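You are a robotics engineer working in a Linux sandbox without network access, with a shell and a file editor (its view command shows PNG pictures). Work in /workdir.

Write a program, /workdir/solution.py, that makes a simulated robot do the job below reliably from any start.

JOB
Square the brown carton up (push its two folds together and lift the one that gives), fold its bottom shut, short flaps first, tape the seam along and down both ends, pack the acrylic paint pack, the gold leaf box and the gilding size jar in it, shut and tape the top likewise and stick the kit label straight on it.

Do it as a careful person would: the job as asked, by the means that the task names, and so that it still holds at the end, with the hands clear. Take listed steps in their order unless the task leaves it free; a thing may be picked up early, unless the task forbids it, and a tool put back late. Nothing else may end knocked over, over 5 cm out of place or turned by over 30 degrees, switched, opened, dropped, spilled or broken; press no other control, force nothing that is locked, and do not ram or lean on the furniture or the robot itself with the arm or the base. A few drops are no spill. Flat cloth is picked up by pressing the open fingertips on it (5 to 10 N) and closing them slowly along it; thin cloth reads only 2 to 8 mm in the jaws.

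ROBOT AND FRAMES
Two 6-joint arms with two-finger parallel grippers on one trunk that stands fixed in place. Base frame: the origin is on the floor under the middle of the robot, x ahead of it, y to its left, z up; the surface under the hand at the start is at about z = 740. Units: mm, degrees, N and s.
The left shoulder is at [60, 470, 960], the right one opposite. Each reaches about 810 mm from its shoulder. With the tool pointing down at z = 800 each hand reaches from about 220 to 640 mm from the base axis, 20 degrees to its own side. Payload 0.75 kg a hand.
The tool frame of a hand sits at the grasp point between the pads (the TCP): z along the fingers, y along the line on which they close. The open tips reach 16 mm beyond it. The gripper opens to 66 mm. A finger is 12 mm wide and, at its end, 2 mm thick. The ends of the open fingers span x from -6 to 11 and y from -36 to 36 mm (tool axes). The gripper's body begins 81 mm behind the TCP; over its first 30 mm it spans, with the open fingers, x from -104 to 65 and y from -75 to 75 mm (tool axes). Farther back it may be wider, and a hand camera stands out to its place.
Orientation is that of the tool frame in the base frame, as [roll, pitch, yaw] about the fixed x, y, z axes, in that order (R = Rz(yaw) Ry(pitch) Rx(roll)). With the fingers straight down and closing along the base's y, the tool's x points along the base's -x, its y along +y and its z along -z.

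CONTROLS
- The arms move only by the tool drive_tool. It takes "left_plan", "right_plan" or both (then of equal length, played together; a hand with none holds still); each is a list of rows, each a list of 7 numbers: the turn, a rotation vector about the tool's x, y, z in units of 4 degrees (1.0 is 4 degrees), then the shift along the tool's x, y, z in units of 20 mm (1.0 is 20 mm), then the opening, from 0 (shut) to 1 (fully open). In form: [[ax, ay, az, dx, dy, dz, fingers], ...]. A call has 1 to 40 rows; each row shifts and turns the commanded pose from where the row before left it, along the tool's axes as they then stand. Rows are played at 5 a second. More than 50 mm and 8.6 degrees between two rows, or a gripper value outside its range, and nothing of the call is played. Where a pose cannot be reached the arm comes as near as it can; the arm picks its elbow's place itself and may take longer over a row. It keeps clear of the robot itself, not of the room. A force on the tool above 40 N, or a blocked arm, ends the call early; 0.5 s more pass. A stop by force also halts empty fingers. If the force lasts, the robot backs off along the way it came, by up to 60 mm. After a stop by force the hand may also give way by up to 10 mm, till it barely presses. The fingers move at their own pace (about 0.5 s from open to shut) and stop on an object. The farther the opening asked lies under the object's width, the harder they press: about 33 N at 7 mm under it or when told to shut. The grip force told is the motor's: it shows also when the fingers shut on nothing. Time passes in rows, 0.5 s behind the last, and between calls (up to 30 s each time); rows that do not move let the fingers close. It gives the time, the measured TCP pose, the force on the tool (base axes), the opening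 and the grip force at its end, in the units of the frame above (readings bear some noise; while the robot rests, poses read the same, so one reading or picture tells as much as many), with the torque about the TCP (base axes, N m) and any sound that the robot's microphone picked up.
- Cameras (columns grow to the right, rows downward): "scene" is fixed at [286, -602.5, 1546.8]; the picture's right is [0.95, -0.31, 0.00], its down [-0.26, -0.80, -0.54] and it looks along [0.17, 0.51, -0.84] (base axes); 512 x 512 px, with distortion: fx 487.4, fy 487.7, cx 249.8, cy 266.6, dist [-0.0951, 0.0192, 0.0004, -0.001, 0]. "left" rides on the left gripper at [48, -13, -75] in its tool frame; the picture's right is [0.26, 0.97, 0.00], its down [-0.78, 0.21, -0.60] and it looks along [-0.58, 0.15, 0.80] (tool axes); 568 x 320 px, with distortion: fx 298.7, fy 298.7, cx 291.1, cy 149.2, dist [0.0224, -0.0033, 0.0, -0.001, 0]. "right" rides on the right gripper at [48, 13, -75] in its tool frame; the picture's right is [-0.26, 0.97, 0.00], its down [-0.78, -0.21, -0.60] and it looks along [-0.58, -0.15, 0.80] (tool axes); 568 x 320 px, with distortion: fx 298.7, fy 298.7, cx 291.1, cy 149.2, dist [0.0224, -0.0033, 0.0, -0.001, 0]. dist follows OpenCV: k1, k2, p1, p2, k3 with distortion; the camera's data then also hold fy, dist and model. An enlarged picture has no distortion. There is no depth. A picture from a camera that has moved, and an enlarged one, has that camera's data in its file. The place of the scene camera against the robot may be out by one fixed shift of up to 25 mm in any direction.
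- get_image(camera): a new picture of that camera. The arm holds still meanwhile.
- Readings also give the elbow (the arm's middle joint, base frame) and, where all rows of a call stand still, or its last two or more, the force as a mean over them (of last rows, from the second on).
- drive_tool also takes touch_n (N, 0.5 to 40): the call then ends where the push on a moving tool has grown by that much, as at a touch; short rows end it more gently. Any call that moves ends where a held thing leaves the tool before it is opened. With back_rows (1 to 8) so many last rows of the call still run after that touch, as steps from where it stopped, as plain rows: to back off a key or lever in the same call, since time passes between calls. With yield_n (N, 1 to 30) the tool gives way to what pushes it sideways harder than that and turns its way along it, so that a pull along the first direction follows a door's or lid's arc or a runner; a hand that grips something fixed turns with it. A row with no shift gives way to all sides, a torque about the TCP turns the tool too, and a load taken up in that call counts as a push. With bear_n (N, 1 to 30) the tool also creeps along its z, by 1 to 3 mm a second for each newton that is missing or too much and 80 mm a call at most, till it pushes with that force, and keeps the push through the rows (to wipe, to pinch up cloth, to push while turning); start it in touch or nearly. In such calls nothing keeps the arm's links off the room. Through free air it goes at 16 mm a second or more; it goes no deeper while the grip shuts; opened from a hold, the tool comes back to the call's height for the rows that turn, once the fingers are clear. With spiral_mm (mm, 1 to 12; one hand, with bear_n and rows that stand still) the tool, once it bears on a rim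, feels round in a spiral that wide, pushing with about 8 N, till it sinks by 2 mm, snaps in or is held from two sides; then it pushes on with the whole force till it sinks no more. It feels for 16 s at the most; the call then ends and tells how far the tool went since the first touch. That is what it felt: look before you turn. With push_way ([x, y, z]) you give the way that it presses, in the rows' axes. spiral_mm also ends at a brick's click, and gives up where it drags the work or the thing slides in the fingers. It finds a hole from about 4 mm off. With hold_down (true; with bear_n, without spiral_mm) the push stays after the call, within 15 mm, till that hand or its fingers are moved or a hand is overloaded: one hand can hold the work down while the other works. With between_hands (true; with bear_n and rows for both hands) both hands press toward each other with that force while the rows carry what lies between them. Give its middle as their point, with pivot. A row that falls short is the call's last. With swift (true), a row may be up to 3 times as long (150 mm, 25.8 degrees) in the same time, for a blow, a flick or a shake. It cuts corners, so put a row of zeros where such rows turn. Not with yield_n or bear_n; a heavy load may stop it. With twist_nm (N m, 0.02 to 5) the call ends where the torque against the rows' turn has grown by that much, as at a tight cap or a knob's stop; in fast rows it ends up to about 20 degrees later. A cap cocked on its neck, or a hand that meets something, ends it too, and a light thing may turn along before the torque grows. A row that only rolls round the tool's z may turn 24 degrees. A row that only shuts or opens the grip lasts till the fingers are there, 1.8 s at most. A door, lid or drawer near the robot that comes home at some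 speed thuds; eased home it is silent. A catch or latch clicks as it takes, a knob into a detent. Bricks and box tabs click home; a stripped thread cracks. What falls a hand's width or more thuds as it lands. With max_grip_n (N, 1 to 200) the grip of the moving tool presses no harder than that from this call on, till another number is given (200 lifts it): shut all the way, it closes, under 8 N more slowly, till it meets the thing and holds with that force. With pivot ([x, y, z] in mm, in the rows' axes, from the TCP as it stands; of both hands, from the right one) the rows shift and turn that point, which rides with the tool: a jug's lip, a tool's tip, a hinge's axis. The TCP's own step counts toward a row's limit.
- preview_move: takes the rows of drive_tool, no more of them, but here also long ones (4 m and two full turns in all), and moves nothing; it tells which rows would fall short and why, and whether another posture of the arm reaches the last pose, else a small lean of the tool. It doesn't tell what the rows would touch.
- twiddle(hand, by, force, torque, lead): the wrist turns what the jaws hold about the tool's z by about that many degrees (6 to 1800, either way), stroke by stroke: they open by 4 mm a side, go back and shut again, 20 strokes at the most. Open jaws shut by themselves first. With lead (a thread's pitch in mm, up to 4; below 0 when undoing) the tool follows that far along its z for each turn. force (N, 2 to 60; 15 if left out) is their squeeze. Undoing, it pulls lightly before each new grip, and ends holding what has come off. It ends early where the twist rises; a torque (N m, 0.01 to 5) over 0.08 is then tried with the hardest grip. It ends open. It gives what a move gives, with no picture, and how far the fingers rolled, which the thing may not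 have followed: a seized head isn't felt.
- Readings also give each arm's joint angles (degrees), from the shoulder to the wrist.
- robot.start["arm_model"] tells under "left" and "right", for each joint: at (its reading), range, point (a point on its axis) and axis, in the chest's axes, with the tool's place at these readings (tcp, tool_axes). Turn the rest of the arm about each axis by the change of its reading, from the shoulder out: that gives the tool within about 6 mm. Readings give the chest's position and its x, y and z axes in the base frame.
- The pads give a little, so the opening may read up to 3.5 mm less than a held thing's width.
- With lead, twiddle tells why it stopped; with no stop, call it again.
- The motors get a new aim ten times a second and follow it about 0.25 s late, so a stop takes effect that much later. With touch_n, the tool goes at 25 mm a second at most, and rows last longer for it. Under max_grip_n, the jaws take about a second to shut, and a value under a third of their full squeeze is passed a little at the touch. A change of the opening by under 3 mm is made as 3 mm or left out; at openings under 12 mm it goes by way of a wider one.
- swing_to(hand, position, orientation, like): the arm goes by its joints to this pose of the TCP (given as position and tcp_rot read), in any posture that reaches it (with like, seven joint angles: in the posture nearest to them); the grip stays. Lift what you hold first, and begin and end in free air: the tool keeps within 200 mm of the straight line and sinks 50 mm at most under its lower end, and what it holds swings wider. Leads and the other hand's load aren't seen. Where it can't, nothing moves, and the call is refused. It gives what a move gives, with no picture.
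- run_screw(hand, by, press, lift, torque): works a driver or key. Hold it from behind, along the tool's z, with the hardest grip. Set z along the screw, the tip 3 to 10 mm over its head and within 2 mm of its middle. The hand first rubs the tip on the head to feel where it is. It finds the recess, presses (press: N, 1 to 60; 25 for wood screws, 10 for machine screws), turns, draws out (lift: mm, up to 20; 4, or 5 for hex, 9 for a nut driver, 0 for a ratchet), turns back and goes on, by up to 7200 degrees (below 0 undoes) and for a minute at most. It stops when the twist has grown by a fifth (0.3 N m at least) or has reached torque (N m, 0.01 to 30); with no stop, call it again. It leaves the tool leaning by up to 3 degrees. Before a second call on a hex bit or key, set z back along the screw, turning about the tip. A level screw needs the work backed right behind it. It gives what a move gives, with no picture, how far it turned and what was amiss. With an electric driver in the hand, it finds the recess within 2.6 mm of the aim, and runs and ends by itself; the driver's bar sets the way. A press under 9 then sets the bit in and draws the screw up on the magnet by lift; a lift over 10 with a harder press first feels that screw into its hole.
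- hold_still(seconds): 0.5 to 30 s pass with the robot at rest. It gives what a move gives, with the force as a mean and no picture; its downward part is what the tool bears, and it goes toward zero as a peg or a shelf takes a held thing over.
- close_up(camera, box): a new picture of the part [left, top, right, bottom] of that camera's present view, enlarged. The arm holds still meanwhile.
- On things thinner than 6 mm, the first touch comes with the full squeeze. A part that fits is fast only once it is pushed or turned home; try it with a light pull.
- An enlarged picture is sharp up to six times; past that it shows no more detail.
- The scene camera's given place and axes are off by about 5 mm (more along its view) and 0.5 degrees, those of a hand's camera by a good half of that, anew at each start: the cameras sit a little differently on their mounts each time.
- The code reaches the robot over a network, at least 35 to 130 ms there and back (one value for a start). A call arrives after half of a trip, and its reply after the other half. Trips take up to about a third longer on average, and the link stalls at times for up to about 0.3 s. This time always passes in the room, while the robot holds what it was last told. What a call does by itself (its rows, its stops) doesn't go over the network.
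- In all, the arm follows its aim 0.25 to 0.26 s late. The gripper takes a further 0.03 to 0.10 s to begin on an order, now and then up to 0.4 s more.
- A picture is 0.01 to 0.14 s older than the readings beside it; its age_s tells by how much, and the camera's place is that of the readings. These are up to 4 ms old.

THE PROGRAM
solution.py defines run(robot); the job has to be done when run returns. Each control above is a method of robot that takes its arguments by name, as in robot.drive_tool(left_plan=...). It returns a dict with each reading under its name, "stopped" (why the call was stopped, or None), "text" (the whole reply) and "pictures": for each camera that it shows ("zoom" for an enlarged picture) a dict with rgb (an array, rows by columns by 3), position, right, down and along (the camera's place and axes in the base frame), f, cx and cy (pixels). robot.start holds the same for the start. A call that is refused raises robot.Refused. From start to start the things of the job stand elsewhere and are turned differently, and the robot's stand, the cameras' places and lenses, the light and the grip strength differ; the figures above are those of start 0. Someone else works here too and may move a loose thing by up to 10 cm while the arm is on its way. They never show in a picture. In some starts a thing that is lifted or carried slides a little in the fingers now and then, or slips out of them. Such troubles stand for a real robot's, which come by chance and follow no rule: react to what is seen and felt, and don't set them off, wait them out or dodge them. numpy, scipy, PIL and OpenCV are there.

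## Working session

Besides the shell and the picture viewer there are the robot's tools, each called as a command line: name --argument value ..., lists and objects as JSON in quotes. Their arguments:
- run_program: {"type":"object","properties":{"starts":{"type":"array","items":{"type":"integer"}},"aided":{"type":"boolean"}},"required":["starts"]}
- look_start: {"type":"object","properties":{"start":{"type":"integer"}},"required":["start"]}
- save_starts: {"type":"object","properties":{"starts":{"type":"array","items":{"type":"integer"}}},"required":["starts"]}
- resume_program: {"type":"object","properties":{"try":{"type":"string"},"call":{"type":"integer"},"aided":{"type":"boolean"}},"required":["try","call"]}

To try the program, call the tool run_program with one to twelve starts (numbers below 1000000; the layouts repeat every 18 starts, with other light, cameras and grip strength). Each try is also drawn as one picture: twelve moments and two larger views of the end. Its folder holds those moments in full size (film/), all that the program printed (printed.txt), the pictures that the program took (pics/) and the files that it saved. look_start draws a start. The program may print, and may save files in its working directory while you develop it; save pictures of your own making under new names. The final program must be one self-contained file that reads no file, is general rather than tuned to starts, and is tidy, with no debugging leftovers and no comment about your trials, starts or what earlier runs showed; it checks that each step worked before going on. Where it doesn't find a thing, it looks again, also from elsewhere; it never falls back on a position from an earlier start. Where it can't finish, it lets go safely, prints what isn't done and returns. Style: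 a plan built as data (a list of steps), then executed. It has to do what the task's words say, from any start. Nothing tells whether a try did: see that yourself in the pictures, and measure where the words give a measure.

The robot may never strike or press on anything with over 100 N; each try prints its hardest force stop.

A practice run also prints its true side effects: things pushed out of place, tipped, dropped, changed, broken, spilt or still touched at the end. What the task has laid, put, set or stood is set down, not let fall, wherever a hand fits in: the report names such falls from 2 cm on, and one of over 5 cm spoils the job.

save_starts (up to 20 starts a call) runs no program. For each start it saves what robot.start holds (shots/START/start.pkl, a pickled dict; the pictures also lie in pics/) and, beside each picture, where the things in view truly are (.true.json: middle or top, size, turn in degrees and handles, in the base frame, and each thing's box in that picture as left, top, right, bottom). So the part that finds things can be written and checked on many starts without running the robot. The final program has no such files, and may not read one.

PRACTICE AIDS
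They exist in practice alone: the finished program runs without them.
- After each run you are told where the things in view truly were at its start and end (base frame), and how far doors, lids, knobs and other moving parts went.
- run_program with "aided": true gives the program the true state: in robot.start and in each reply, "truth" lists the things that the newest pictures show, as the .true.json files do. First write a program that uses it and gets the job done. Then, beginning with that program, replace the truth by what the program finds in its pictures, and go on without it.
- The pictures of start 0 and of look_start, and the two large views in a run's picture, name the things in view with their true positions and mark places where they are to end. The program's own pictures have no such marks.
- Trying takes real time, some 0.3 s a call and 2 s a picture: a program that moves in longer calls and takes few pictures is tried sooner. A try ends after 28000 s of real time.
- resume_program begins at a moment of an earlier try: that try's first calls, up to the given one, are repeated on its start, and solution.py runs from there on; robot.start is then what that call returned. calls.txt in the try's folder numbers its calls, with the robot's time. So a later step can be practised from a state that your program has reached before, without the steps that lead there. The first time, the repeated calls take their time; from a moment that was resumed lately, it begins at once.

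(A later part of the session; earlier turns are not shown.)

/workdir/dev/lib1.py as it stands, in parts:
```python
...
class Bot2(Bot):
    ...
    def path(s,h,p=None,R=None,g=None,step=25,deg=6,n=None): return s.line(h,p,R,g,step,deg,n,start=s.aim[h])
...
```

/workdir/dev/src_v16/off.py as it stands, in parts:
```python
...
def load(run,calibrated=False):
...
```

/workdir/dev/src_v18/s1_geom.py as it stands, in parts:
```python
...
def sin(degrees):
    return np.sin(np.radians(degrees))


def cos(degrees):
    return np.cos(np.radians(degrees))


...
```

View /workdir/runs/135_start4069/film.png

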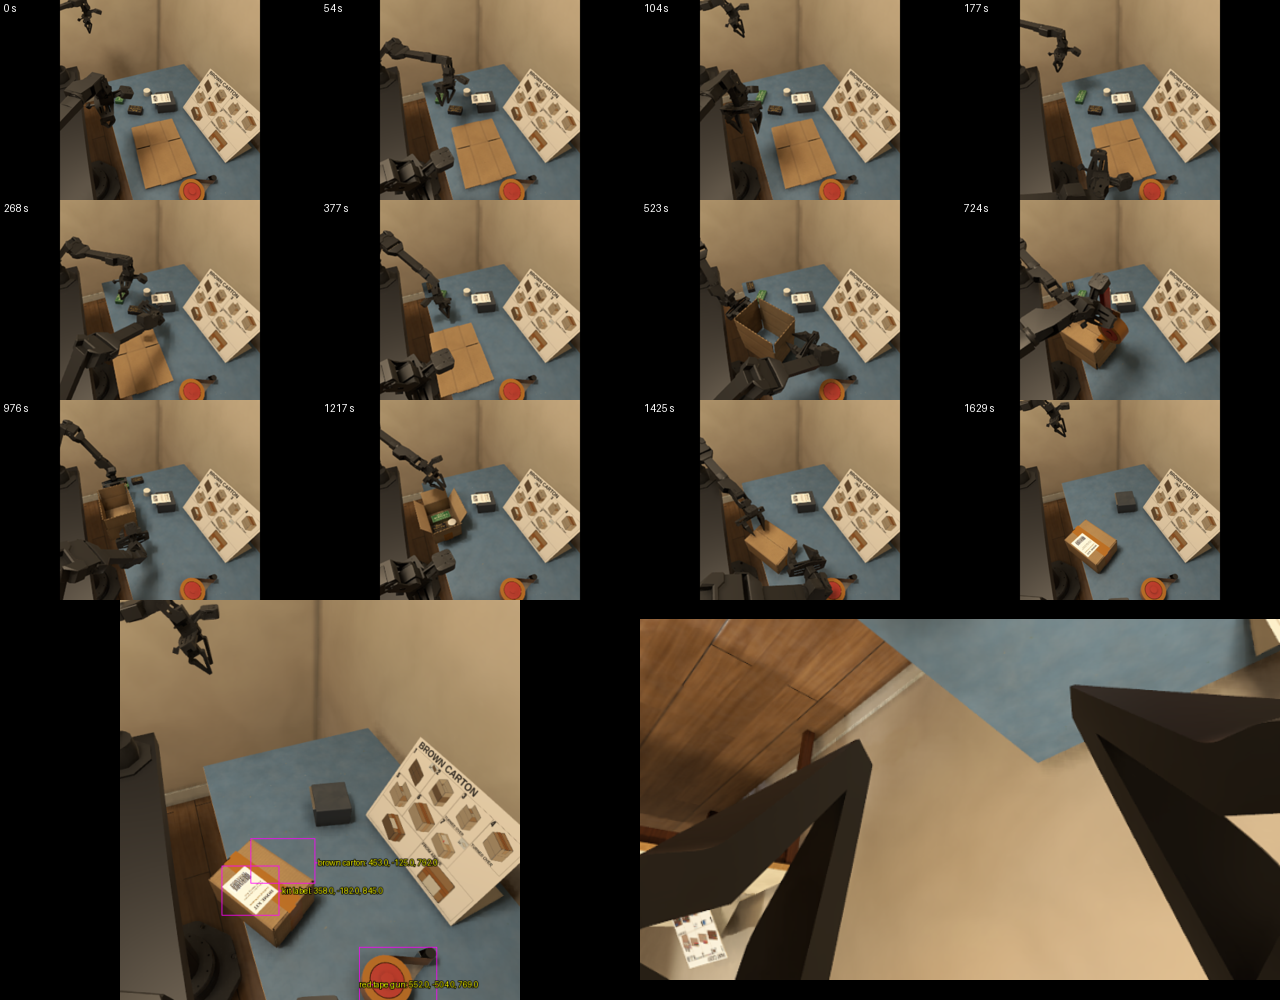

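```bash
cd /workdir; sed -n 1,6p runs/135_start4062/calls.txt | cut -c1-200; sed -n 800,850p runs/135_start4062/calls.txt | cut -c1-140; cat runs/135_start4062/pics/907_left.json | head -40 | tr -d '\n '; sed -n 890,1010p src/s5_steps.py
```

```text
1 1.0 s swing_to
2 1.8 s swing_to
3 4.5 s drive_tool
4 4.6 s get_image
5 7.1 s drive_tool
6 7.2 s get_image
800 1569.3 s drive_tool
801 1570.2 s drive_tool
802 1571.0 s drive_tool
803 1573.0 s drive_tool
804 1573.2 s close_up
805 1573.4 s get_image
806 1576.4 s close_up
807 1576.6 s get_image
808 1576.8 s get_image
809 1585.7 s drive_tool
810 1594.3 s drive_tool
811 1602.6 s drive_tool
812 1605.0 s drive_tool
813 1614.2 s drive_tool
814 1619.0 s drive_tool
815 1620.8 s drive_tool
816 1621.6 s drive_tool
817 1622.4 s drive_tool
818 1623.2 s drive_tool
819 1624.0 s drive_tool
820 1625.4 s drive_tool
821 1626.7 s drive_tool
822 1628.7 s drive_tool
823 1630.3 s drive_tool
824 1630.4 s close_up
825 1630.6 s get_image
826 1635.0 s drive_tool
827 1635.2 s get_image
828 1644.0 s drive_tool
829 1648.5 s drive_tool
830 1648.6 s get_image
831 1649.0 s close_up
832 1649.3 s get_image
833 1649.5 s get_image
834 1650.1 s close_up
835 1650.3 s get_image
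836 1650.6 s get_image
837 1653.2 s drive_tool
838 1653.4 s get_image
839 1658.9 s drive_tool
840 1659.0 s get_image
841 1659.3 s close_up
842 1659.9 s close_up
843 1660.1 s get_image
844 1665.2 s drive_tool
845 1668.3 s drive_tool
846 1669.5 s swing_to
847 1672.2 s drive_tool
848 1672.3 s close_up
849 1672.5 s get_image
850 1672.8 s close_up
{"position":[418.6,139.4,877.1],"right":[0.5157,0.1835,0.837],"down":[-0.8312,-0.13,0.5406],"along":[0.208,-0.9744,0.0855],"f":298.7,"cx":291.1,"cy":149.2,"fy":298.7,"dist":[0.0224,-0.0033,0.0,-0.001,0],"model":"radial","age_s":0.047}def tape_shows(job):
    """Whether tape shows along the seam and down both ends; each hand looks from its own end."""
    top, end = top_of(job.scene.carton), LENGTH / 2 + CARD
    stations = [*itertools.product((end, -end), (-12, -30)), *((x, CARD / 2) for x in range(-90, 91, 36))]
    points = place(top, [(x, y + dy, z) for x, z in stations for y in (0, -52, 52)
                         for dy in (-5, 0, 5)]).reshape(-1, 3, 3, 3)
    (along, up), found = np.transpose(stations), np.zeros(len(stations), bool)
    for arm in job.rig.arms:
        own = arm.side * along > 0
        for picture in job.eyes.inspect(arm, place(top, (arm.side * end, 0, -15)), top[:3, :3] @ (arm.side, 0, .7)):
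            warmth = picture.warmth(points).mean(-1)
            found |= (own | (up > 0)) & (warmth[:, 0] > np.fmax(warmth[:, 1], warmth[:, 2]) + .12)
            if found[own].all():
                break
    return found.all()


def take_gun(job, dips):
    """Pick up the gun with one of these angles between fingers and handle."""
    gun = job.scene.gun

    def option(dip):
        grasp = gun_grasp(job.right, dip)
        handle = shift(*origin(grasp.pose))
        askew = (gun.pose @ handle @ rot_z(turn) @ invert(handle) for turn in (0, 6, -6, 12, -12))
        return Move((pick_track(grasp, askew, job.scene.room(gun), 100),), grasp=grasp)

    move = job.reach(gun, lambda: best_of(map(option, dips)), "take the tape gun", hands=1)
    job.pick_up(gun, move.grasp, move.tracks[0])


def tape_seam(job):
    scene, arm = job.scene, job.right
    if job.left.is_free:
        cover_flaps(job)
        job.eyes.update(scene.carton)
    move, dip = stroke_move(job, scene.carton)
    stroke, grip = feasible(move, "tape the seam").tracks[0], move.grasp.pose
    planned_for = scene.carton.pose

    def corrected(end):
        """The stroke, moved by as much as the gun has slid in the jaws and that end of the carton has
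        shifted. A small slide is hard to measure and counts for less."""
        job.check_hold()
        job.eyes.update(scene.carton)
        roller = place(job.eyes.in_hand(scene.gun, arm, grip).thing.pose, ROLLER)
        slide = roller - place(arm.pose @ invert(grip), ROLLER)
        require(np.linalg.norm(slide) < 40, "the tape gun sits askew in the jaws")
        spot, trust = end * LENGTH / 2 * X, np.clip(np.linalg.norm(slide) / 20, .5, 1)
        return stroke.shifted(place(scene.carton.pose, spot) - place(planned_for, spot) - trust * slide)

    take_gun(job, (dip, 44, 41))
    job.approach(stroke)
    job.check_hold()
    job.play("seat", stroke)
    job.play("round", stroke)
    job.rig.settle(arm)
    start = corrected(-1)
    job.play("start", start)
    job.play("roll", start)
    if np.linalg.norm(arm.miss) > 20:
        job.rig.play(start["roll"].reversed())
        raise Trouble("the tape gun has caught on a flap")
    job.holds_flaps = False
    job.draw_back(job.left)
    steady = feasible(steadying_track(job, scene.carton), "hold the carton", AT_A_PINCH)
    job.approach(steady)
    job.play("press", steady)
    finish = corrected(1)
    job.play("finish", finish)
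    job.play("leave", finish)
    job.put_back()
    job.play("leave", steady)


def spots_near(pose):
    return [shift(x, y) @ pose @ rot_z(turn)
            for y, x, turn in itertools.product((0, -60, 60, -120, 120), (0, -40, 40), (0, -30))]


def toppling_move(job, home):
    """Take a gun that stands on its edge by the roll, and set it down near its place, leaning far over."""
    gun = job.scene.gun
    room, side = job.scene.room(gun), gun.stance[1, 2]
    leaning = shift(z=-7) @ about(vec(0, -26 * side, -GUN_HEIGHT), rot_x(47 * side))

    def option(dip, turn):
        grip = shift(*place(gun.stance, ROLL) + (-28, -1.5 * side, 10 * side)) @ aim(0, dip, turn)
        held = invert(grip) @ gun.stance
        grasp = Grasp(job.right, grip, 53, 1.0, HARDEST,
                      Load(place_balls(held, GUN_BALLS), GUN_WEIGHT, place(held, GUN_CENTRE)))
        put = best_of(put_track(grasp, spot @ leaning, room, slide=105)
                      for spot in spots_near(home @ shift(ROLL[0], 80 * side)))
        return Move((pick_track(grasp, [gun.pose], room), put), grasp=grasp)

    return best_of(itertools.starmap(option, itertools.product((90, 70, 110, 50, 130), (0, 180))))


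def overturning_move(job, home):
    """Take a gun that lies face down by the end of its handle. It swivels in the jaws as it is drawn up
    over its nose to hang, and again as it is laid down near its place, the right way up."""
    gun, slants = job.scene.gun, vec(90, *range(72, -1, -12))
    room = job.scene.room(gun)

    def sinking(pose, side):
        """The gun's poses from hanging to lying."""
        way = [pose @ shift(slant / 3) @ about(NOSE, rot_y(side * slant)) for slant in slants[1:]]
        return [shift(z=40) @ way[0] @ about(BUTT, rot_y(side * (90 - slants[1])))] + way

    def laying(pick, grasp, dip, roll, spot):
        def key(pose, angle, opening=0, **how):
            return Key(pose @ gun_grip(angle, BUTT, roll), opening, **how)

        up, down = sinking(gun.pose @ gun.stance, -1), sinking(spot, 1)
        legs = {"near": [key(up[i], slants[i] - dip) for i in (4, 2, 0)] + [key(down[0], -40)],
                "down": [key(pose, 50 - slant, pace=10) for pose, slant in zip(down[1:], slants[1:])],
                "open": [key(spot, 50, .5, rows=3)], "leave": [key(shift(z=90) @ spot, 50, .5, pace=15)]}
        swept = place_balls(np.vstack([blend(up[0], down[0], np.linspace(0, 1, 9)), down]), GUN_BALLS)
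        return Move((pick, Track(grasp.arm, legs, room, start=pick.rows[-1], load=grasp.load)),
                    limit=min(AMPLE, leeway(gaps(swept, room.boxes).min())), grasp=grasp)
```

```bash
cd /workdir; python - <<'E'
import cv2,glob,numpy as np
ims=[]
for s in range(4062,4074):
    f=sorted(glob.glob(f'runs/135_start{s}/film/*.png'))[-1]
    im=cv2.imread(f); h,w=im.shape[:2]
    c=im[int(h*.36):,int(w*.12):int(w*.92)]
    c=cv2.resize(c,(480,384),interpolation=cv2.INTER_CUBIC); cv2.putText(c,str(s),(4,18),0,.6,(0,255,255),1); ims.append(c)
cv2.imwrite('v/a.jpg',np.vstack([np.hstack(ims[i:i+4]) for i in (0,4,8)]),[1,90])
E
```

```text
(no output)
```

View /workdir/v/a.jpg

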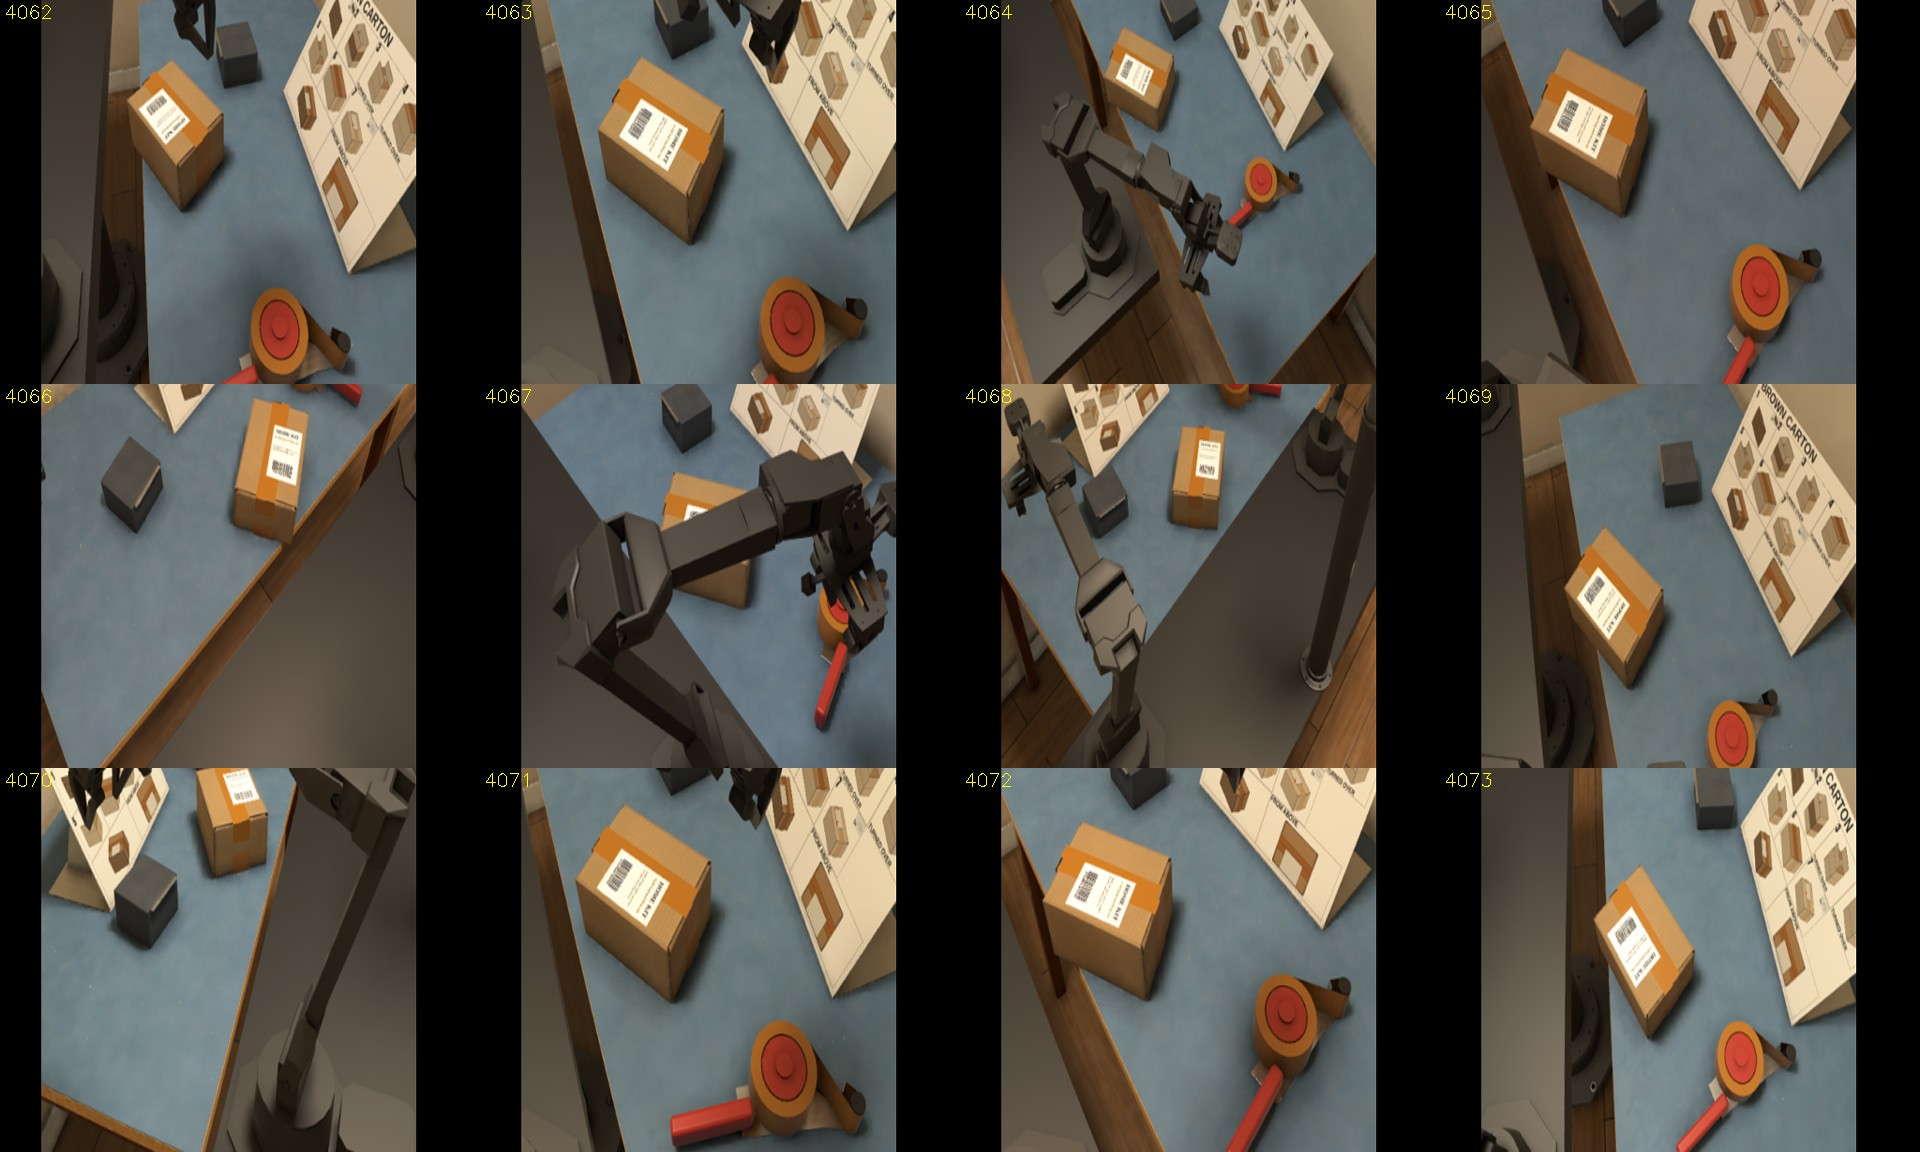

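```bash
cd /workdir; cat > /tmp/ends.py <<'E'
import sys,glob,json,cv2,numpy as np,os
run=sys.argv[1]; front={}
data=eval(sys.argv[2])
def proj(J,P):
    d=P-np.array(J['position']); z=d@J['along']; return np.c_[J['f']*(d@J['right'])/z+J['cx'],J['f']*(d@J['down'])/z+J['cy']],z
tiles=[]
for s,(x,y,a) in data.items():
    u=np.array([np.cos(np.radians(a)),np.sin(np.radians(a)),0]); v=np.array([-u[1],u[0],0]); Z=np.array([0,0,1.])
    c=np.array([x,y,792.])-v*76
    fs=sorted(glob.glob(f'runs/{run}_start{s}/pics/*.json'),key=lambda f:int(os.path.basename(f).split('_')[0]))
    last=int(os.path.basename(fs[-1]).split('_')[0]); row=[]
    fs=[f for f in fs if int(os.path.basename(f).split('_')[0])>last-85 and ('left' in f or 'right' in f)]
    for e in (-1,1):
        best=None
        for f in fs:
            J=json.load(open(f)); m=c+e*107*u; d=np.array(J['position'])-m; n=np.linalg.norm(d); face=d@(e*u)/n
            P=np.array([m+i*70*v+j*50*Z for i in(-1,1) for j in(-1,1)]); p,z=proj(J,P)
            if z.min()<50 or face<.2 or p.min()<0 or p[:,0].max()>568 or p[:,1].max()>320: continue
            im=cv2.imread(f[:-5]+'.png'); q,_=proj(J,np.array([m+i*v+j*Z for i in range(-30,31,10) for j in range(-45,46,10)])); q=q.round().astype(int)
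            col=im[q[:,1].clip(0,319),q[:,0].clip(0,567)].astype(float); seen=(col[:,2]>col[:,0]*1.35+8).mean()
            sc=face/n**2*seen**6
            if best is None or sc>best[0]: best=sc,f,p,im
        if best is None: row.append(np.zeros((220,300,3),np.uint8)); continue
        _,f,p,im=best; ctr=p.mean(0); r=max(np.ptp(p[:,0]),np.ptp(p[:,1])*300/220)*.85+10; k=150/r
        t=cv2.warpAffine(im,np.array([[k,0,150-k*ctr[0]],[0,k,110-k*ctr[1]]]),(300,220),flags=cv2.INTER_CUBIC)
        t=np.clip(t*(150/max(60,np.percentile(t[...,2],85))),0,255).astype(np.uint8)
        cv2.putText(t,f'{s} {os.path.basename(f)[:-5]}',(4,16),0,.5,(0,255,255),1); row.append(t)
    tiles.append(np.hstack(row))
cv2.imwrite('v/a.jpg',np.vstack([np.hstack(tiles[i:i+3]) for i in range(0,len(tiles),3)]),[1,90])
E
python /tmp/ends.py 135 "{4062:(430,-119,-57),4063:(437,-127,-57),4064:(431,-113,-58),4065:(430,-114,-57),4066:(436,-116,-56),4067:(431,-112,-57),4068:(431,-118,-56),4069:(453,-125,-59),4070:(427,-116,-57),4071:(428,-122,-57),4072:(422,-121,-58),4073:(434,-118,-58)}"
```

```text
(no output)
```

View /workdir/v/a.jpg

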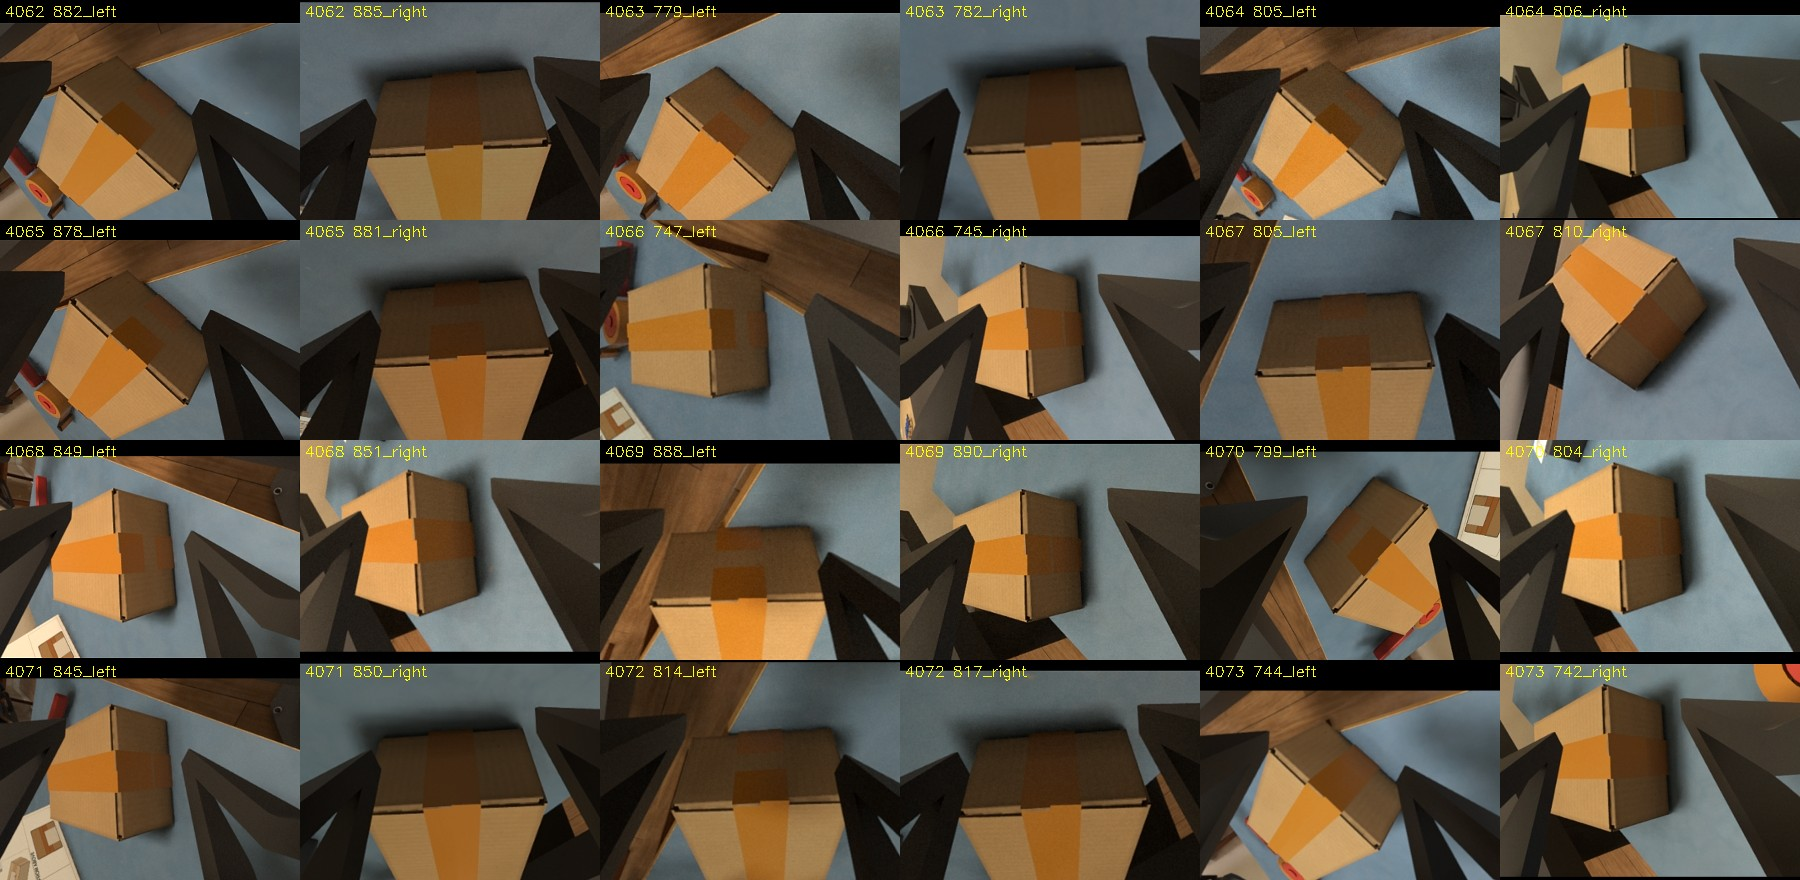

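```bash
cd /workdir; python - <<'E'
import glob,json,cv2,numpy as np,os
tiles=[]
for s in range(4062,4074):
    fs=sorted(glob.glob(f'runs/135_start{s}/pics/*.png'),key=lambda f:int(os.path.basename(f).split('_')[0]))
    last=int(os.path.basename(fs[-1]).split('_')[0]); best=None
    for f in fs:
        n=int(os.path.basename(f).split('_')[0])
        if not last-290<n<last-150 or 'zoom' in f or 'scene' in f: continue
        im=cv2.imread(f); h=cv2.cvtColor(im,cv2.COLOR_BGR2HSV); g=(h[...,0]>35)&(h[...,0]<75)&(h[...,1]>90)&(h[...,2]>40)
        if g.sum()>500:
            ys,xs=np.nonzero(g); best=(f,im,np.median(xs),np.median(ys),n)
            if g.sum()>900 and 60<np.median(ys)<260 and 100<np.median(xs)<470: keep=best
    f,im,x,y,n=keep; k=1.7
    t=cv2.warpAffine(im,np.array([[k,0,225-k*x],[0,k,170-k*y]]),(450,340),flags=cv2.INTER_CUBIC)
    cv2.putText(t,f'{s} {os.path.basename(f)[:-4]} of {last}',(4,16),0,.5,(0,255,255),1); tiles.append(t)
cv2.imwrite('v/a.jpg',np.vstack([np.hstack(tiles[i:i+4]) for i in (0,4,8)]),[1,90])
E
```

```text
(no output)
```

View /workdir/v/a.jpg

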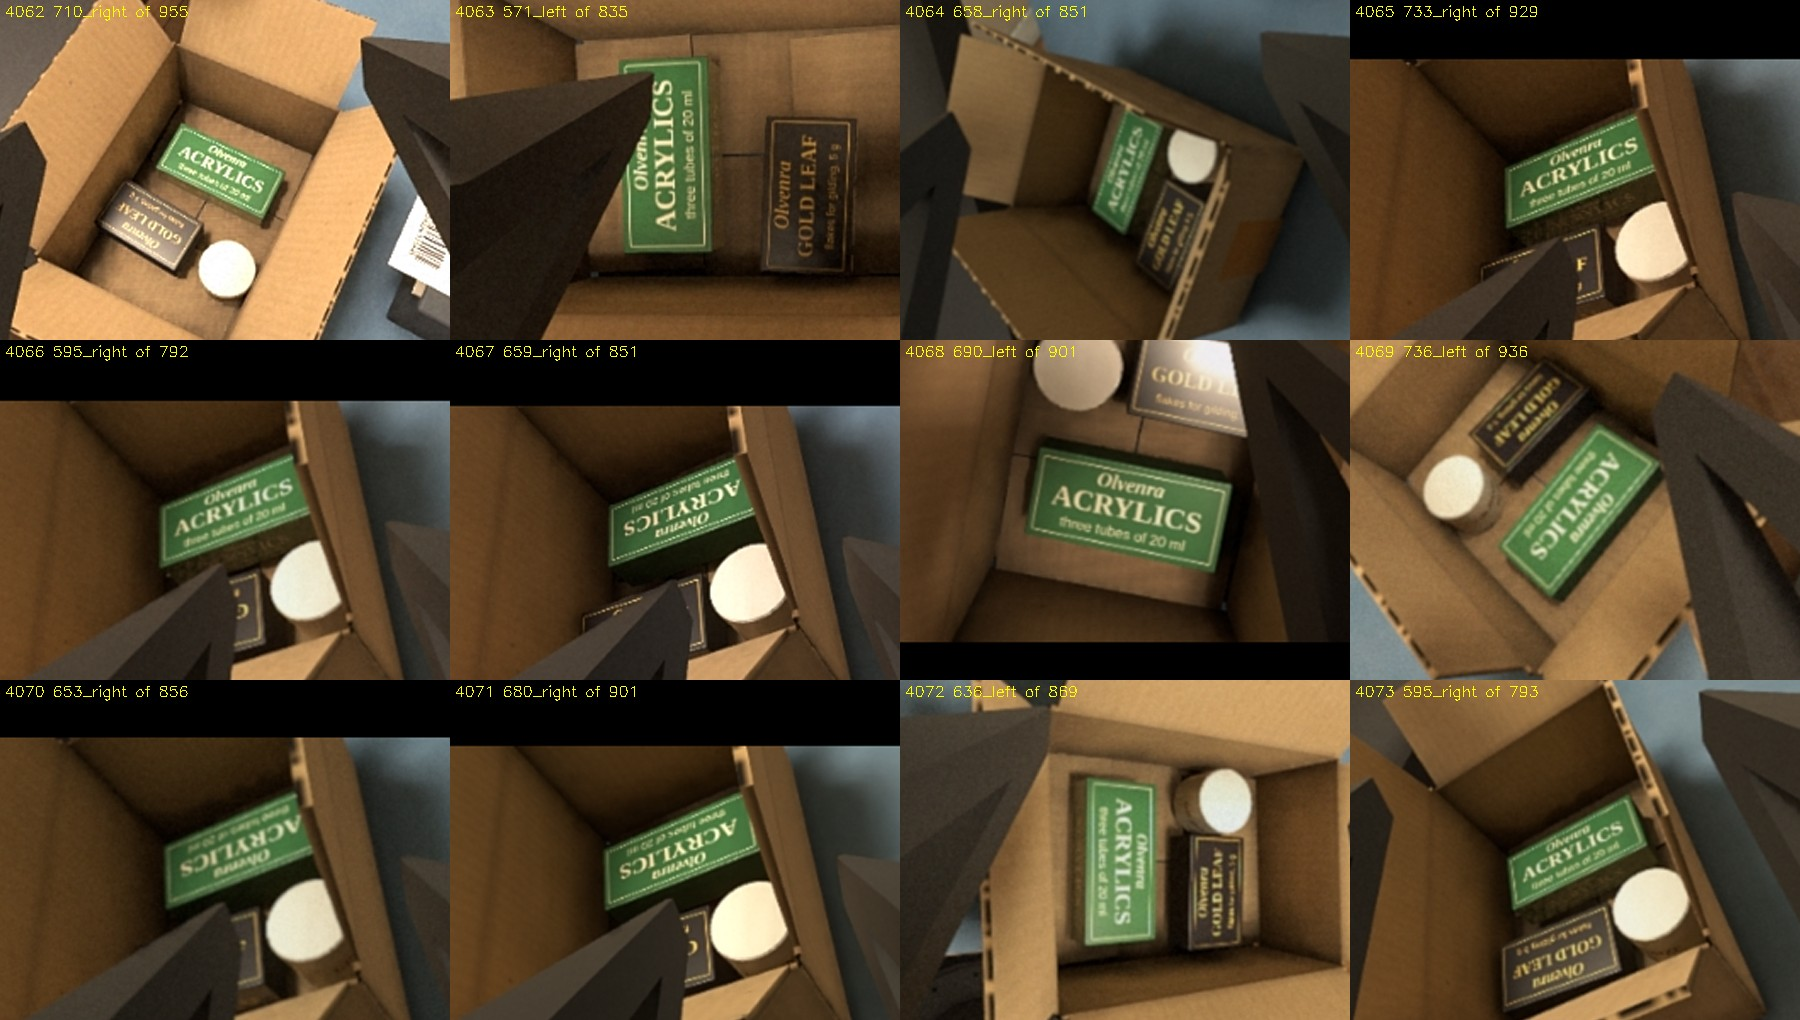

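```bash
cd /workdir; python dev/sheet.py a 6 320 $(ls runs/135_start4063/pics/*.png | awk -F/ '{split($4,a,"_"); if (a[1]>=590 && a[1]<=630) print}' | head -24); sed -n 470,560p src/s5_steps.py; grep -n "left the tool" src/*.py
```

```text
def prising_legs(carton, stages, dip, roll):
    """A fingertip feels for the table and lifts the right fold. The finger stands so steeply that its
    back meets the upper layer of card and cannot ride over it."""
    base = carton.base

    def key(angle=carton.shear, push=0, press=0, off=0, up=0, **how):
        low = np.interp(angle, (11, 30), (-2.2, 2))
        spot = shift(0, -LENGTH / 2 - 2 - off - WIDTH * cos(angle), low + WIDTH * sin(angle) + up)
        return Key(base @ spot @ aim(80, np.interp(angle, (11, 45), (dip, 54)), roll), 0,
                   push * base[:3, 1] - press * Z, **how)

    last = stages["ease"][-1][0]
    return {"near": [key(FLAT, off=20, up=60), key(FLAT, off=20, up=12)],
            "down": [key(FLAT, off=18, up=-3, rows=4), key(FLAT, press=3, off=18, up=-3, rows=2)],
            "touch": [key(off=-1, rows=8)],
            **{name: [key(*stage, rows=3) for stage in own] for name, own in stages.items()},
            "leave": [key(last, off=16, rows=3), key(last, off=30, up=40), key(last, off=30, up=90)]}


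def straddling_legs(carton, rise, dip, roll):
    """The open jaws straddle the raised fold, push it upright and press it over."""
    base = carton.base

    def key(angle, push=0, press=0, wider=0, out=0, rows=3):
        slope = np.interp(angle, (70, OVERBEND), (dip, max(dip, 64)))
        wedge = max(angle, slope)
        width = min(JAWS, (STRADDLE * sin(wedge) + CARD * (1 + cos(wedge))) / cos(wedge - slope))
        spot = shift(0, STRADDLE - LENGTH / 2 - WIDTH * cos(angle) - width / 2 * sin(slope),
                     2 * CARD + WIDTH * sin(angle) - width / 2 * cos(slope))
        return Key(base @ spot @ aim(82, slope, roll) @ back(out), min(1, (width + wider) / JAWS),
                   push * base[:3, 1] - press * Z, rows=rows)

    first = carton.shear
    return {"near": [key(first, wider=20, out=out, rows=1) for out in (70, 40)],
            "down": [key(first, wider=20), key(first, wider=20, rows=1)],
            "touch": [key(first)],
            "lift": [key(angle, push, 2) for angle, push in rise],
            "hold": [key(88, 3, 22)],
            "bend": [key(angle, 0, press) for angle, press in ((100, 20), (110, 15), (120, 9), (OVERBEND, 4))],
            "leave": [key(angle, rows=2) for angle in range(124, 85, -9)]
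            + [key(88, wider=12, out=15), key(88, wider=12, out=70)]}


def shearing_move(job, carton, widest, stages, ways):
    """The left hand backs the carton while the right one shears it in the best of the ways."""
    room = work_room(job.scene)
    cartons = tuple(Carton.lying(carton.base, angle) for angle in np.linspace(carton.shear, widest, 6))
    move = Move((), cartons).heeding(room)
    if move.spare <= 0:
        return move
    backs = (backing_legs(carton, stages, roll) for roll in (80, -100))
    return move._replace(tracks=(best_track(job.left, backs, room), best_track(job.right, ways, room)))


def opening_move(job, carton):
    dip, squeeze = PRISING[job.retries % len(PRISING)]
    stages = {name: [(max(angle, carton.shear), share * squeeze) for angle, share in own]
              for name, own in OPENING.items()}
    return shearing_move(job, carton, 66, stages, (prising_legs(carton, stages, dip, roll) for roll in (-80, 100)))


def square_move(job, carton):
    rise = [(angle, 3) for angle in np.linspace(carton.shear, 88, 7)[1:]]
    return shearing_move(job, carton, OVERBEND, {"lift": rise},
                         (straddling_legs(carton, rise, dip, roll) for dip in (54, 64) for roll in (-90, 90)))


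def erecting_move(job, carton):
    """All that it still takes to open the carton, square it and stand it up, to rate the place."""
    move = opening_move(job, carton) if carton.shear < GAPING else Move(())
    if move.spare > 0:
        squaring = square_move(job, Carton.lying(carton.base, max(carton.shear, 22)))
        move = Move(move.tracks + squaring.tracks, squaring.cartons, squaring.limit)
    if move.spare > 0:
        stood = tip_move(job, Carton.lying(carton.base, 90), sealing_places(job.scene)[:2])
        move = move._replace(limit=min(move.limit, stood.spare))
    return move


def lay_carton_ready(job):
    """Both hands slide the flat carton into place. Till both can get at it, one of them fetches it."""
    scene, nearest = job.scene, max(335, job.scene.near_edge + 75)

    def misplacement(base):
        x, y, _ = origin(base)
        return math.hypot(x - 385, y + 125, 4 * heading(base)) + 5 * max(0, nearest - x)

    for count in range(3):
        if count >= job.retries - 1 and Move(drag_move(job, scene.carton, scene.carton).tracks).spare > FAIR:
            break
        carry(job, job.reach(scene.carton, lambda: fetch_move(job, scene.carton, misplacement), "fetch the carton"))
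```

View /workdir/v/a.jpg

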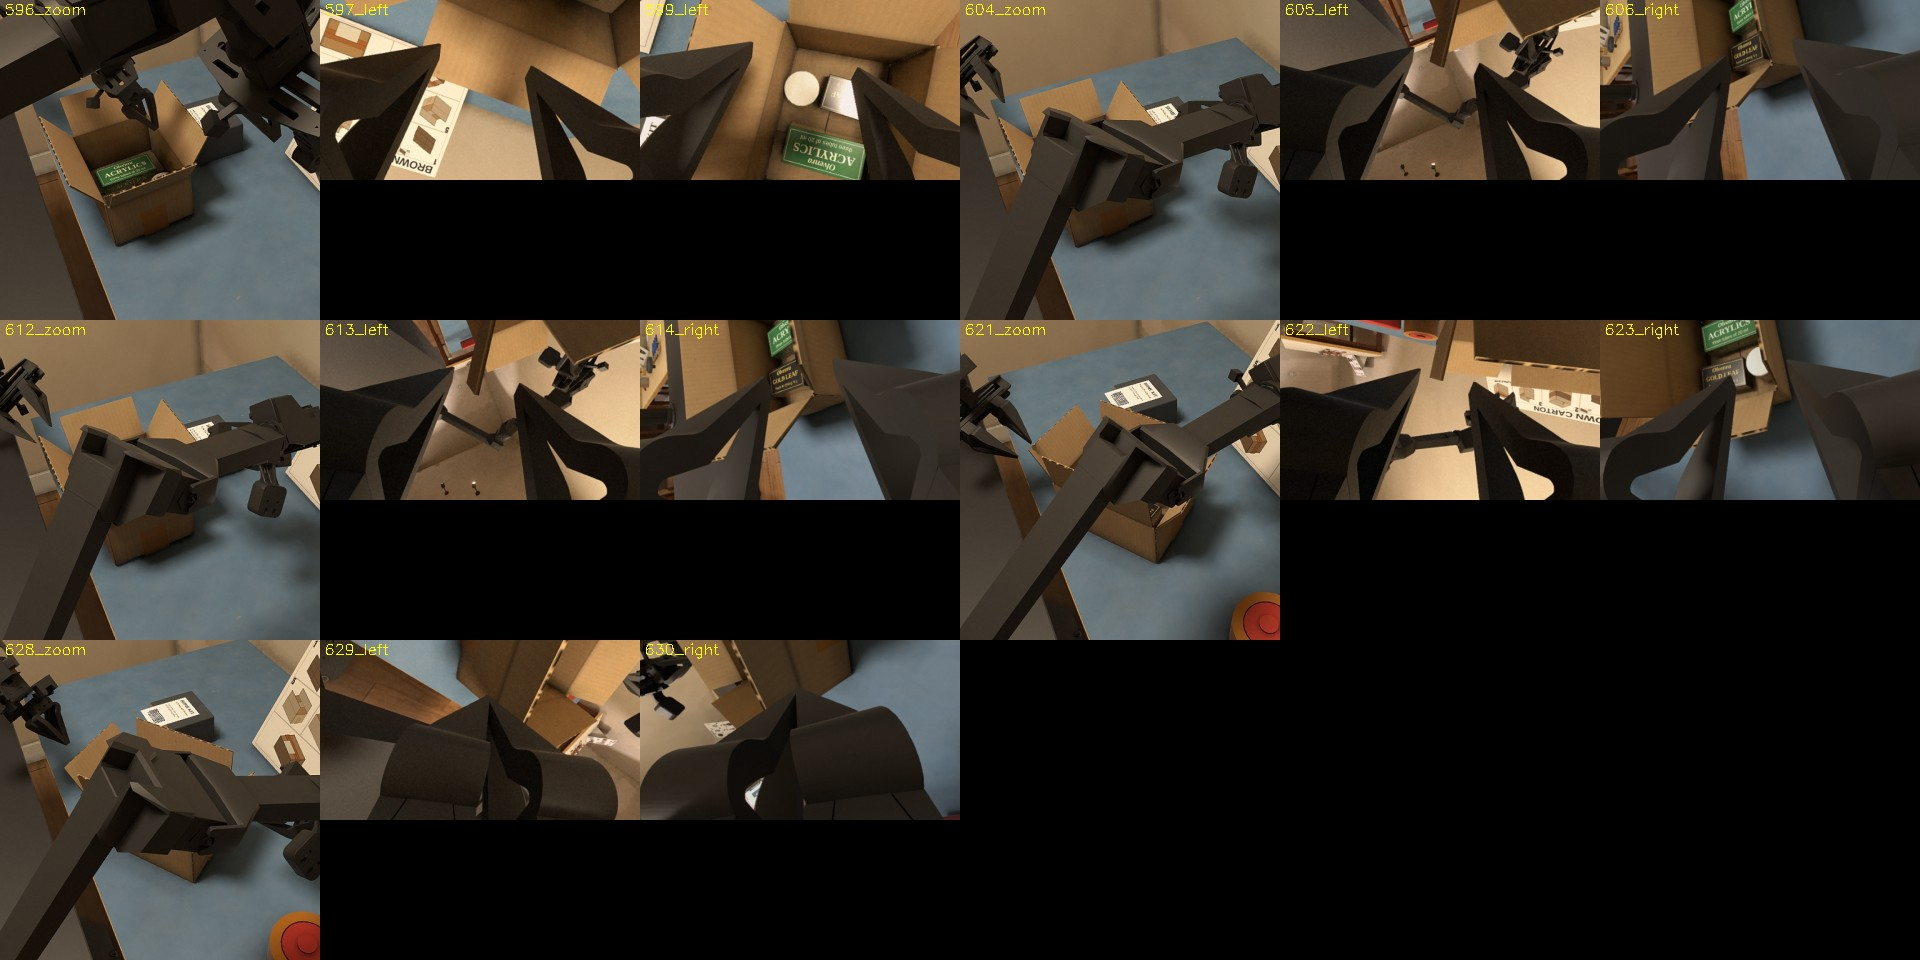

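```bash
cd /workdir; sed -n 125,235p runs/135_start4069/calls.txt | cut -c1-110 | grep -v "get_image\|close_up" | tr '\n' ';'
```

```text
128 292.8 s drive_tool;129 293.6 s drive_tool;130 294.3 s drive_tool;131 295.1 s drive_tool;132 296.0 s drive_tool;136 298.5 s drive_tool;137 300.6 s drive_tool;138 303.1 s drive_tool;139 303.7 s drive_tool;140 305.9 s drive_tool;141 308.0 s drive_tool;152 313.3 s drive_tool;153 314.4 s swing_to;154 316.8 s drive_tool;156 323.9 s drive_tool;159 332.4 s drive_tool;160 338.8 s drive_tool;163 340.6 s drive_tool;164 341.3 s drive_tool;165 342.1 s drive_tool;168 343.8 s drive_tool;169 347.0 s drive_tool;170 348.8 s drive_tool;171 354.0 s drive_tool;172 355.6 s drive_tool;173 356.3 s drive_tool;174 357.3 s drive_tool;175 358.3 s drive_tool;176 359.1 s drive_tool;177 360.5 s drive_tool;178 361.6 s drive_tool;179 363.4 s drive_tool;182 365.7 s drive_tool;185 371.8 s drive_tool;186 373.4 s swing_to;187 376.8 s drive_tool;188 381.8 s drive_tool;189 383.1 s swing_to;190 385.8 s drive_tool;194 387.7 s drive_tool;195 388.5 s drive_tool;196 389.2 s drive_tool;197 390.1 s drive_tool;198 391.1 s drive_tool;202 393.4 s drive_tool;203 395.5 s drive_tool;204 398.2 s drive_tool;205 400.7 s drive_tool;206 402.8 s drive_tool;216 406.0 s drive_tool;217 409.4 s drive_tool;218 411.0 s swing_to;219 414.4 s drive_tool;223 416.4 s drive_tool;224 417.2 s drive_tool;225 417.9 s drive_tool;226 418.7 s drive_tool;227 419.5 s drive_tool;231 421.9 s drive_tool;232 424.1 s drive_tool;233 426.4 s drive_tool;234 429.4 s drive_tool;235 432.4 s drive_tool;
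```

```bash
cd /workdir; ls runs/135_start4069/pics/*.png | awk -F/ '{split($4,a,"_"); if (a[1]>=130 && a[1]<=240) printf "%s ", $4}'; python dev/sheet.py a 7 270 $(ls runs/135_start4069/pics/*.png | awk -F/ '{split($4,a,"_"); if (a[1]>=136 && a[1]<=225) print}' | head -42); sed -n 560,610p src/s5_steps.py
```

```text
131_left.png 135_right.png 136_zoom.png 137_zoom.png 138_left.png 139_right.png 140_zoom.png 141_left.png 142_right.png 143_zoom.png 144_left.png 145_right.png 151_zoom.png 152_left.png 153_right.png 159_zoom.png 160_left.png 161_right.png 169_zoom.png 170_left.png 171_right.png 172_zoom.png 173_left.png 174_right.png 175_zoom.png 176_left.png 177_right.png 178_zoom.png 183_left.png 185_right.png 186_zoom.png 190_zoom.png 191_left.png 195_zoom.png 196_left.png 210_zoom.png 211_left.png 213_left.png 214_zoom.png 222_zoom.png 223_left.png 224_right.png 230_zoom.png 231_left.png 232_right.png 239_zoom.png 240_left.png         carry(job, job.reach(scene.carton, lambda: fetch_move(job, scene.carton, misplacement), "fetch the carton"))
        job.eyes.find(scene.carton)
    bases = [shift(nearest + x, y, TABLE) @ rot_z(turn) for x, y, turn in
             itertools.product((0, 20, 40, 60), range(-260, -19, 10), range(-24, 25, 12))]
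    relocate(job, drag_move, [Carton.lying(base, FLAT) for base in sorted(bases, key=misplacement)],
             erecting_move, "square the carton")


def open_carton(job):
    """Push the two folds together and lift the right one, which gives."""
    carton, rig = job.scene.carton, job.rig

    def span():
        return np.linalg.norm(origin(job.left.pose) - origin(job.right.pose))

    if carton.shear >= GAPING:
        return
    left, right = job.reach(carton, lambda: opening_move(job, carton), "open the carton").tracks
    job.play("down", left, right)
    right = right.shifted(-job.right.miss * Z)
    job.play("touch", left, right)
    across = carton.base[:3, 1]
    left, right = (track.shifted(-(track.arm.miss @ across) * across) for track in (left, right))
    job.play("squeeze", left, right)
    require(all(arm.miss @ unit(arm.push) > -10 for arm in rig.arms), "a finger has slipped off its fold")
    flat = span()
    job.play("lift", left, right)
    if span() > flat - 6:
        for name in ("lift", "squeeze"):
            rig.play(left[name].reversed(), right[name].reversed())
        raise Trouble("the fold does not give")
    job.play("open", left, right)
    job.scene.carton = Carton.lying(carton.base, 25)
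    rig.wait(2)
    job.play("ease", left, right)
    job.play("leave", left, right)


def square_carton(job):
    """The walls spring back, so they are bent well past square."""
    carton = job.scene.carton
    left, right = job.reach(carton, lambda: square_move(job, carton), "square the carton").tracks
    for name in ("down", "touch", "lift"):
        job.play(name, left, right)
    job.scene.carton = Carton.lying(carton.base, 90)
    job.play("hold", right)
    job.play("leave", left)
    job.play("bend", right)
    job.rig.wait(8)
    job.play("leave", right)
```

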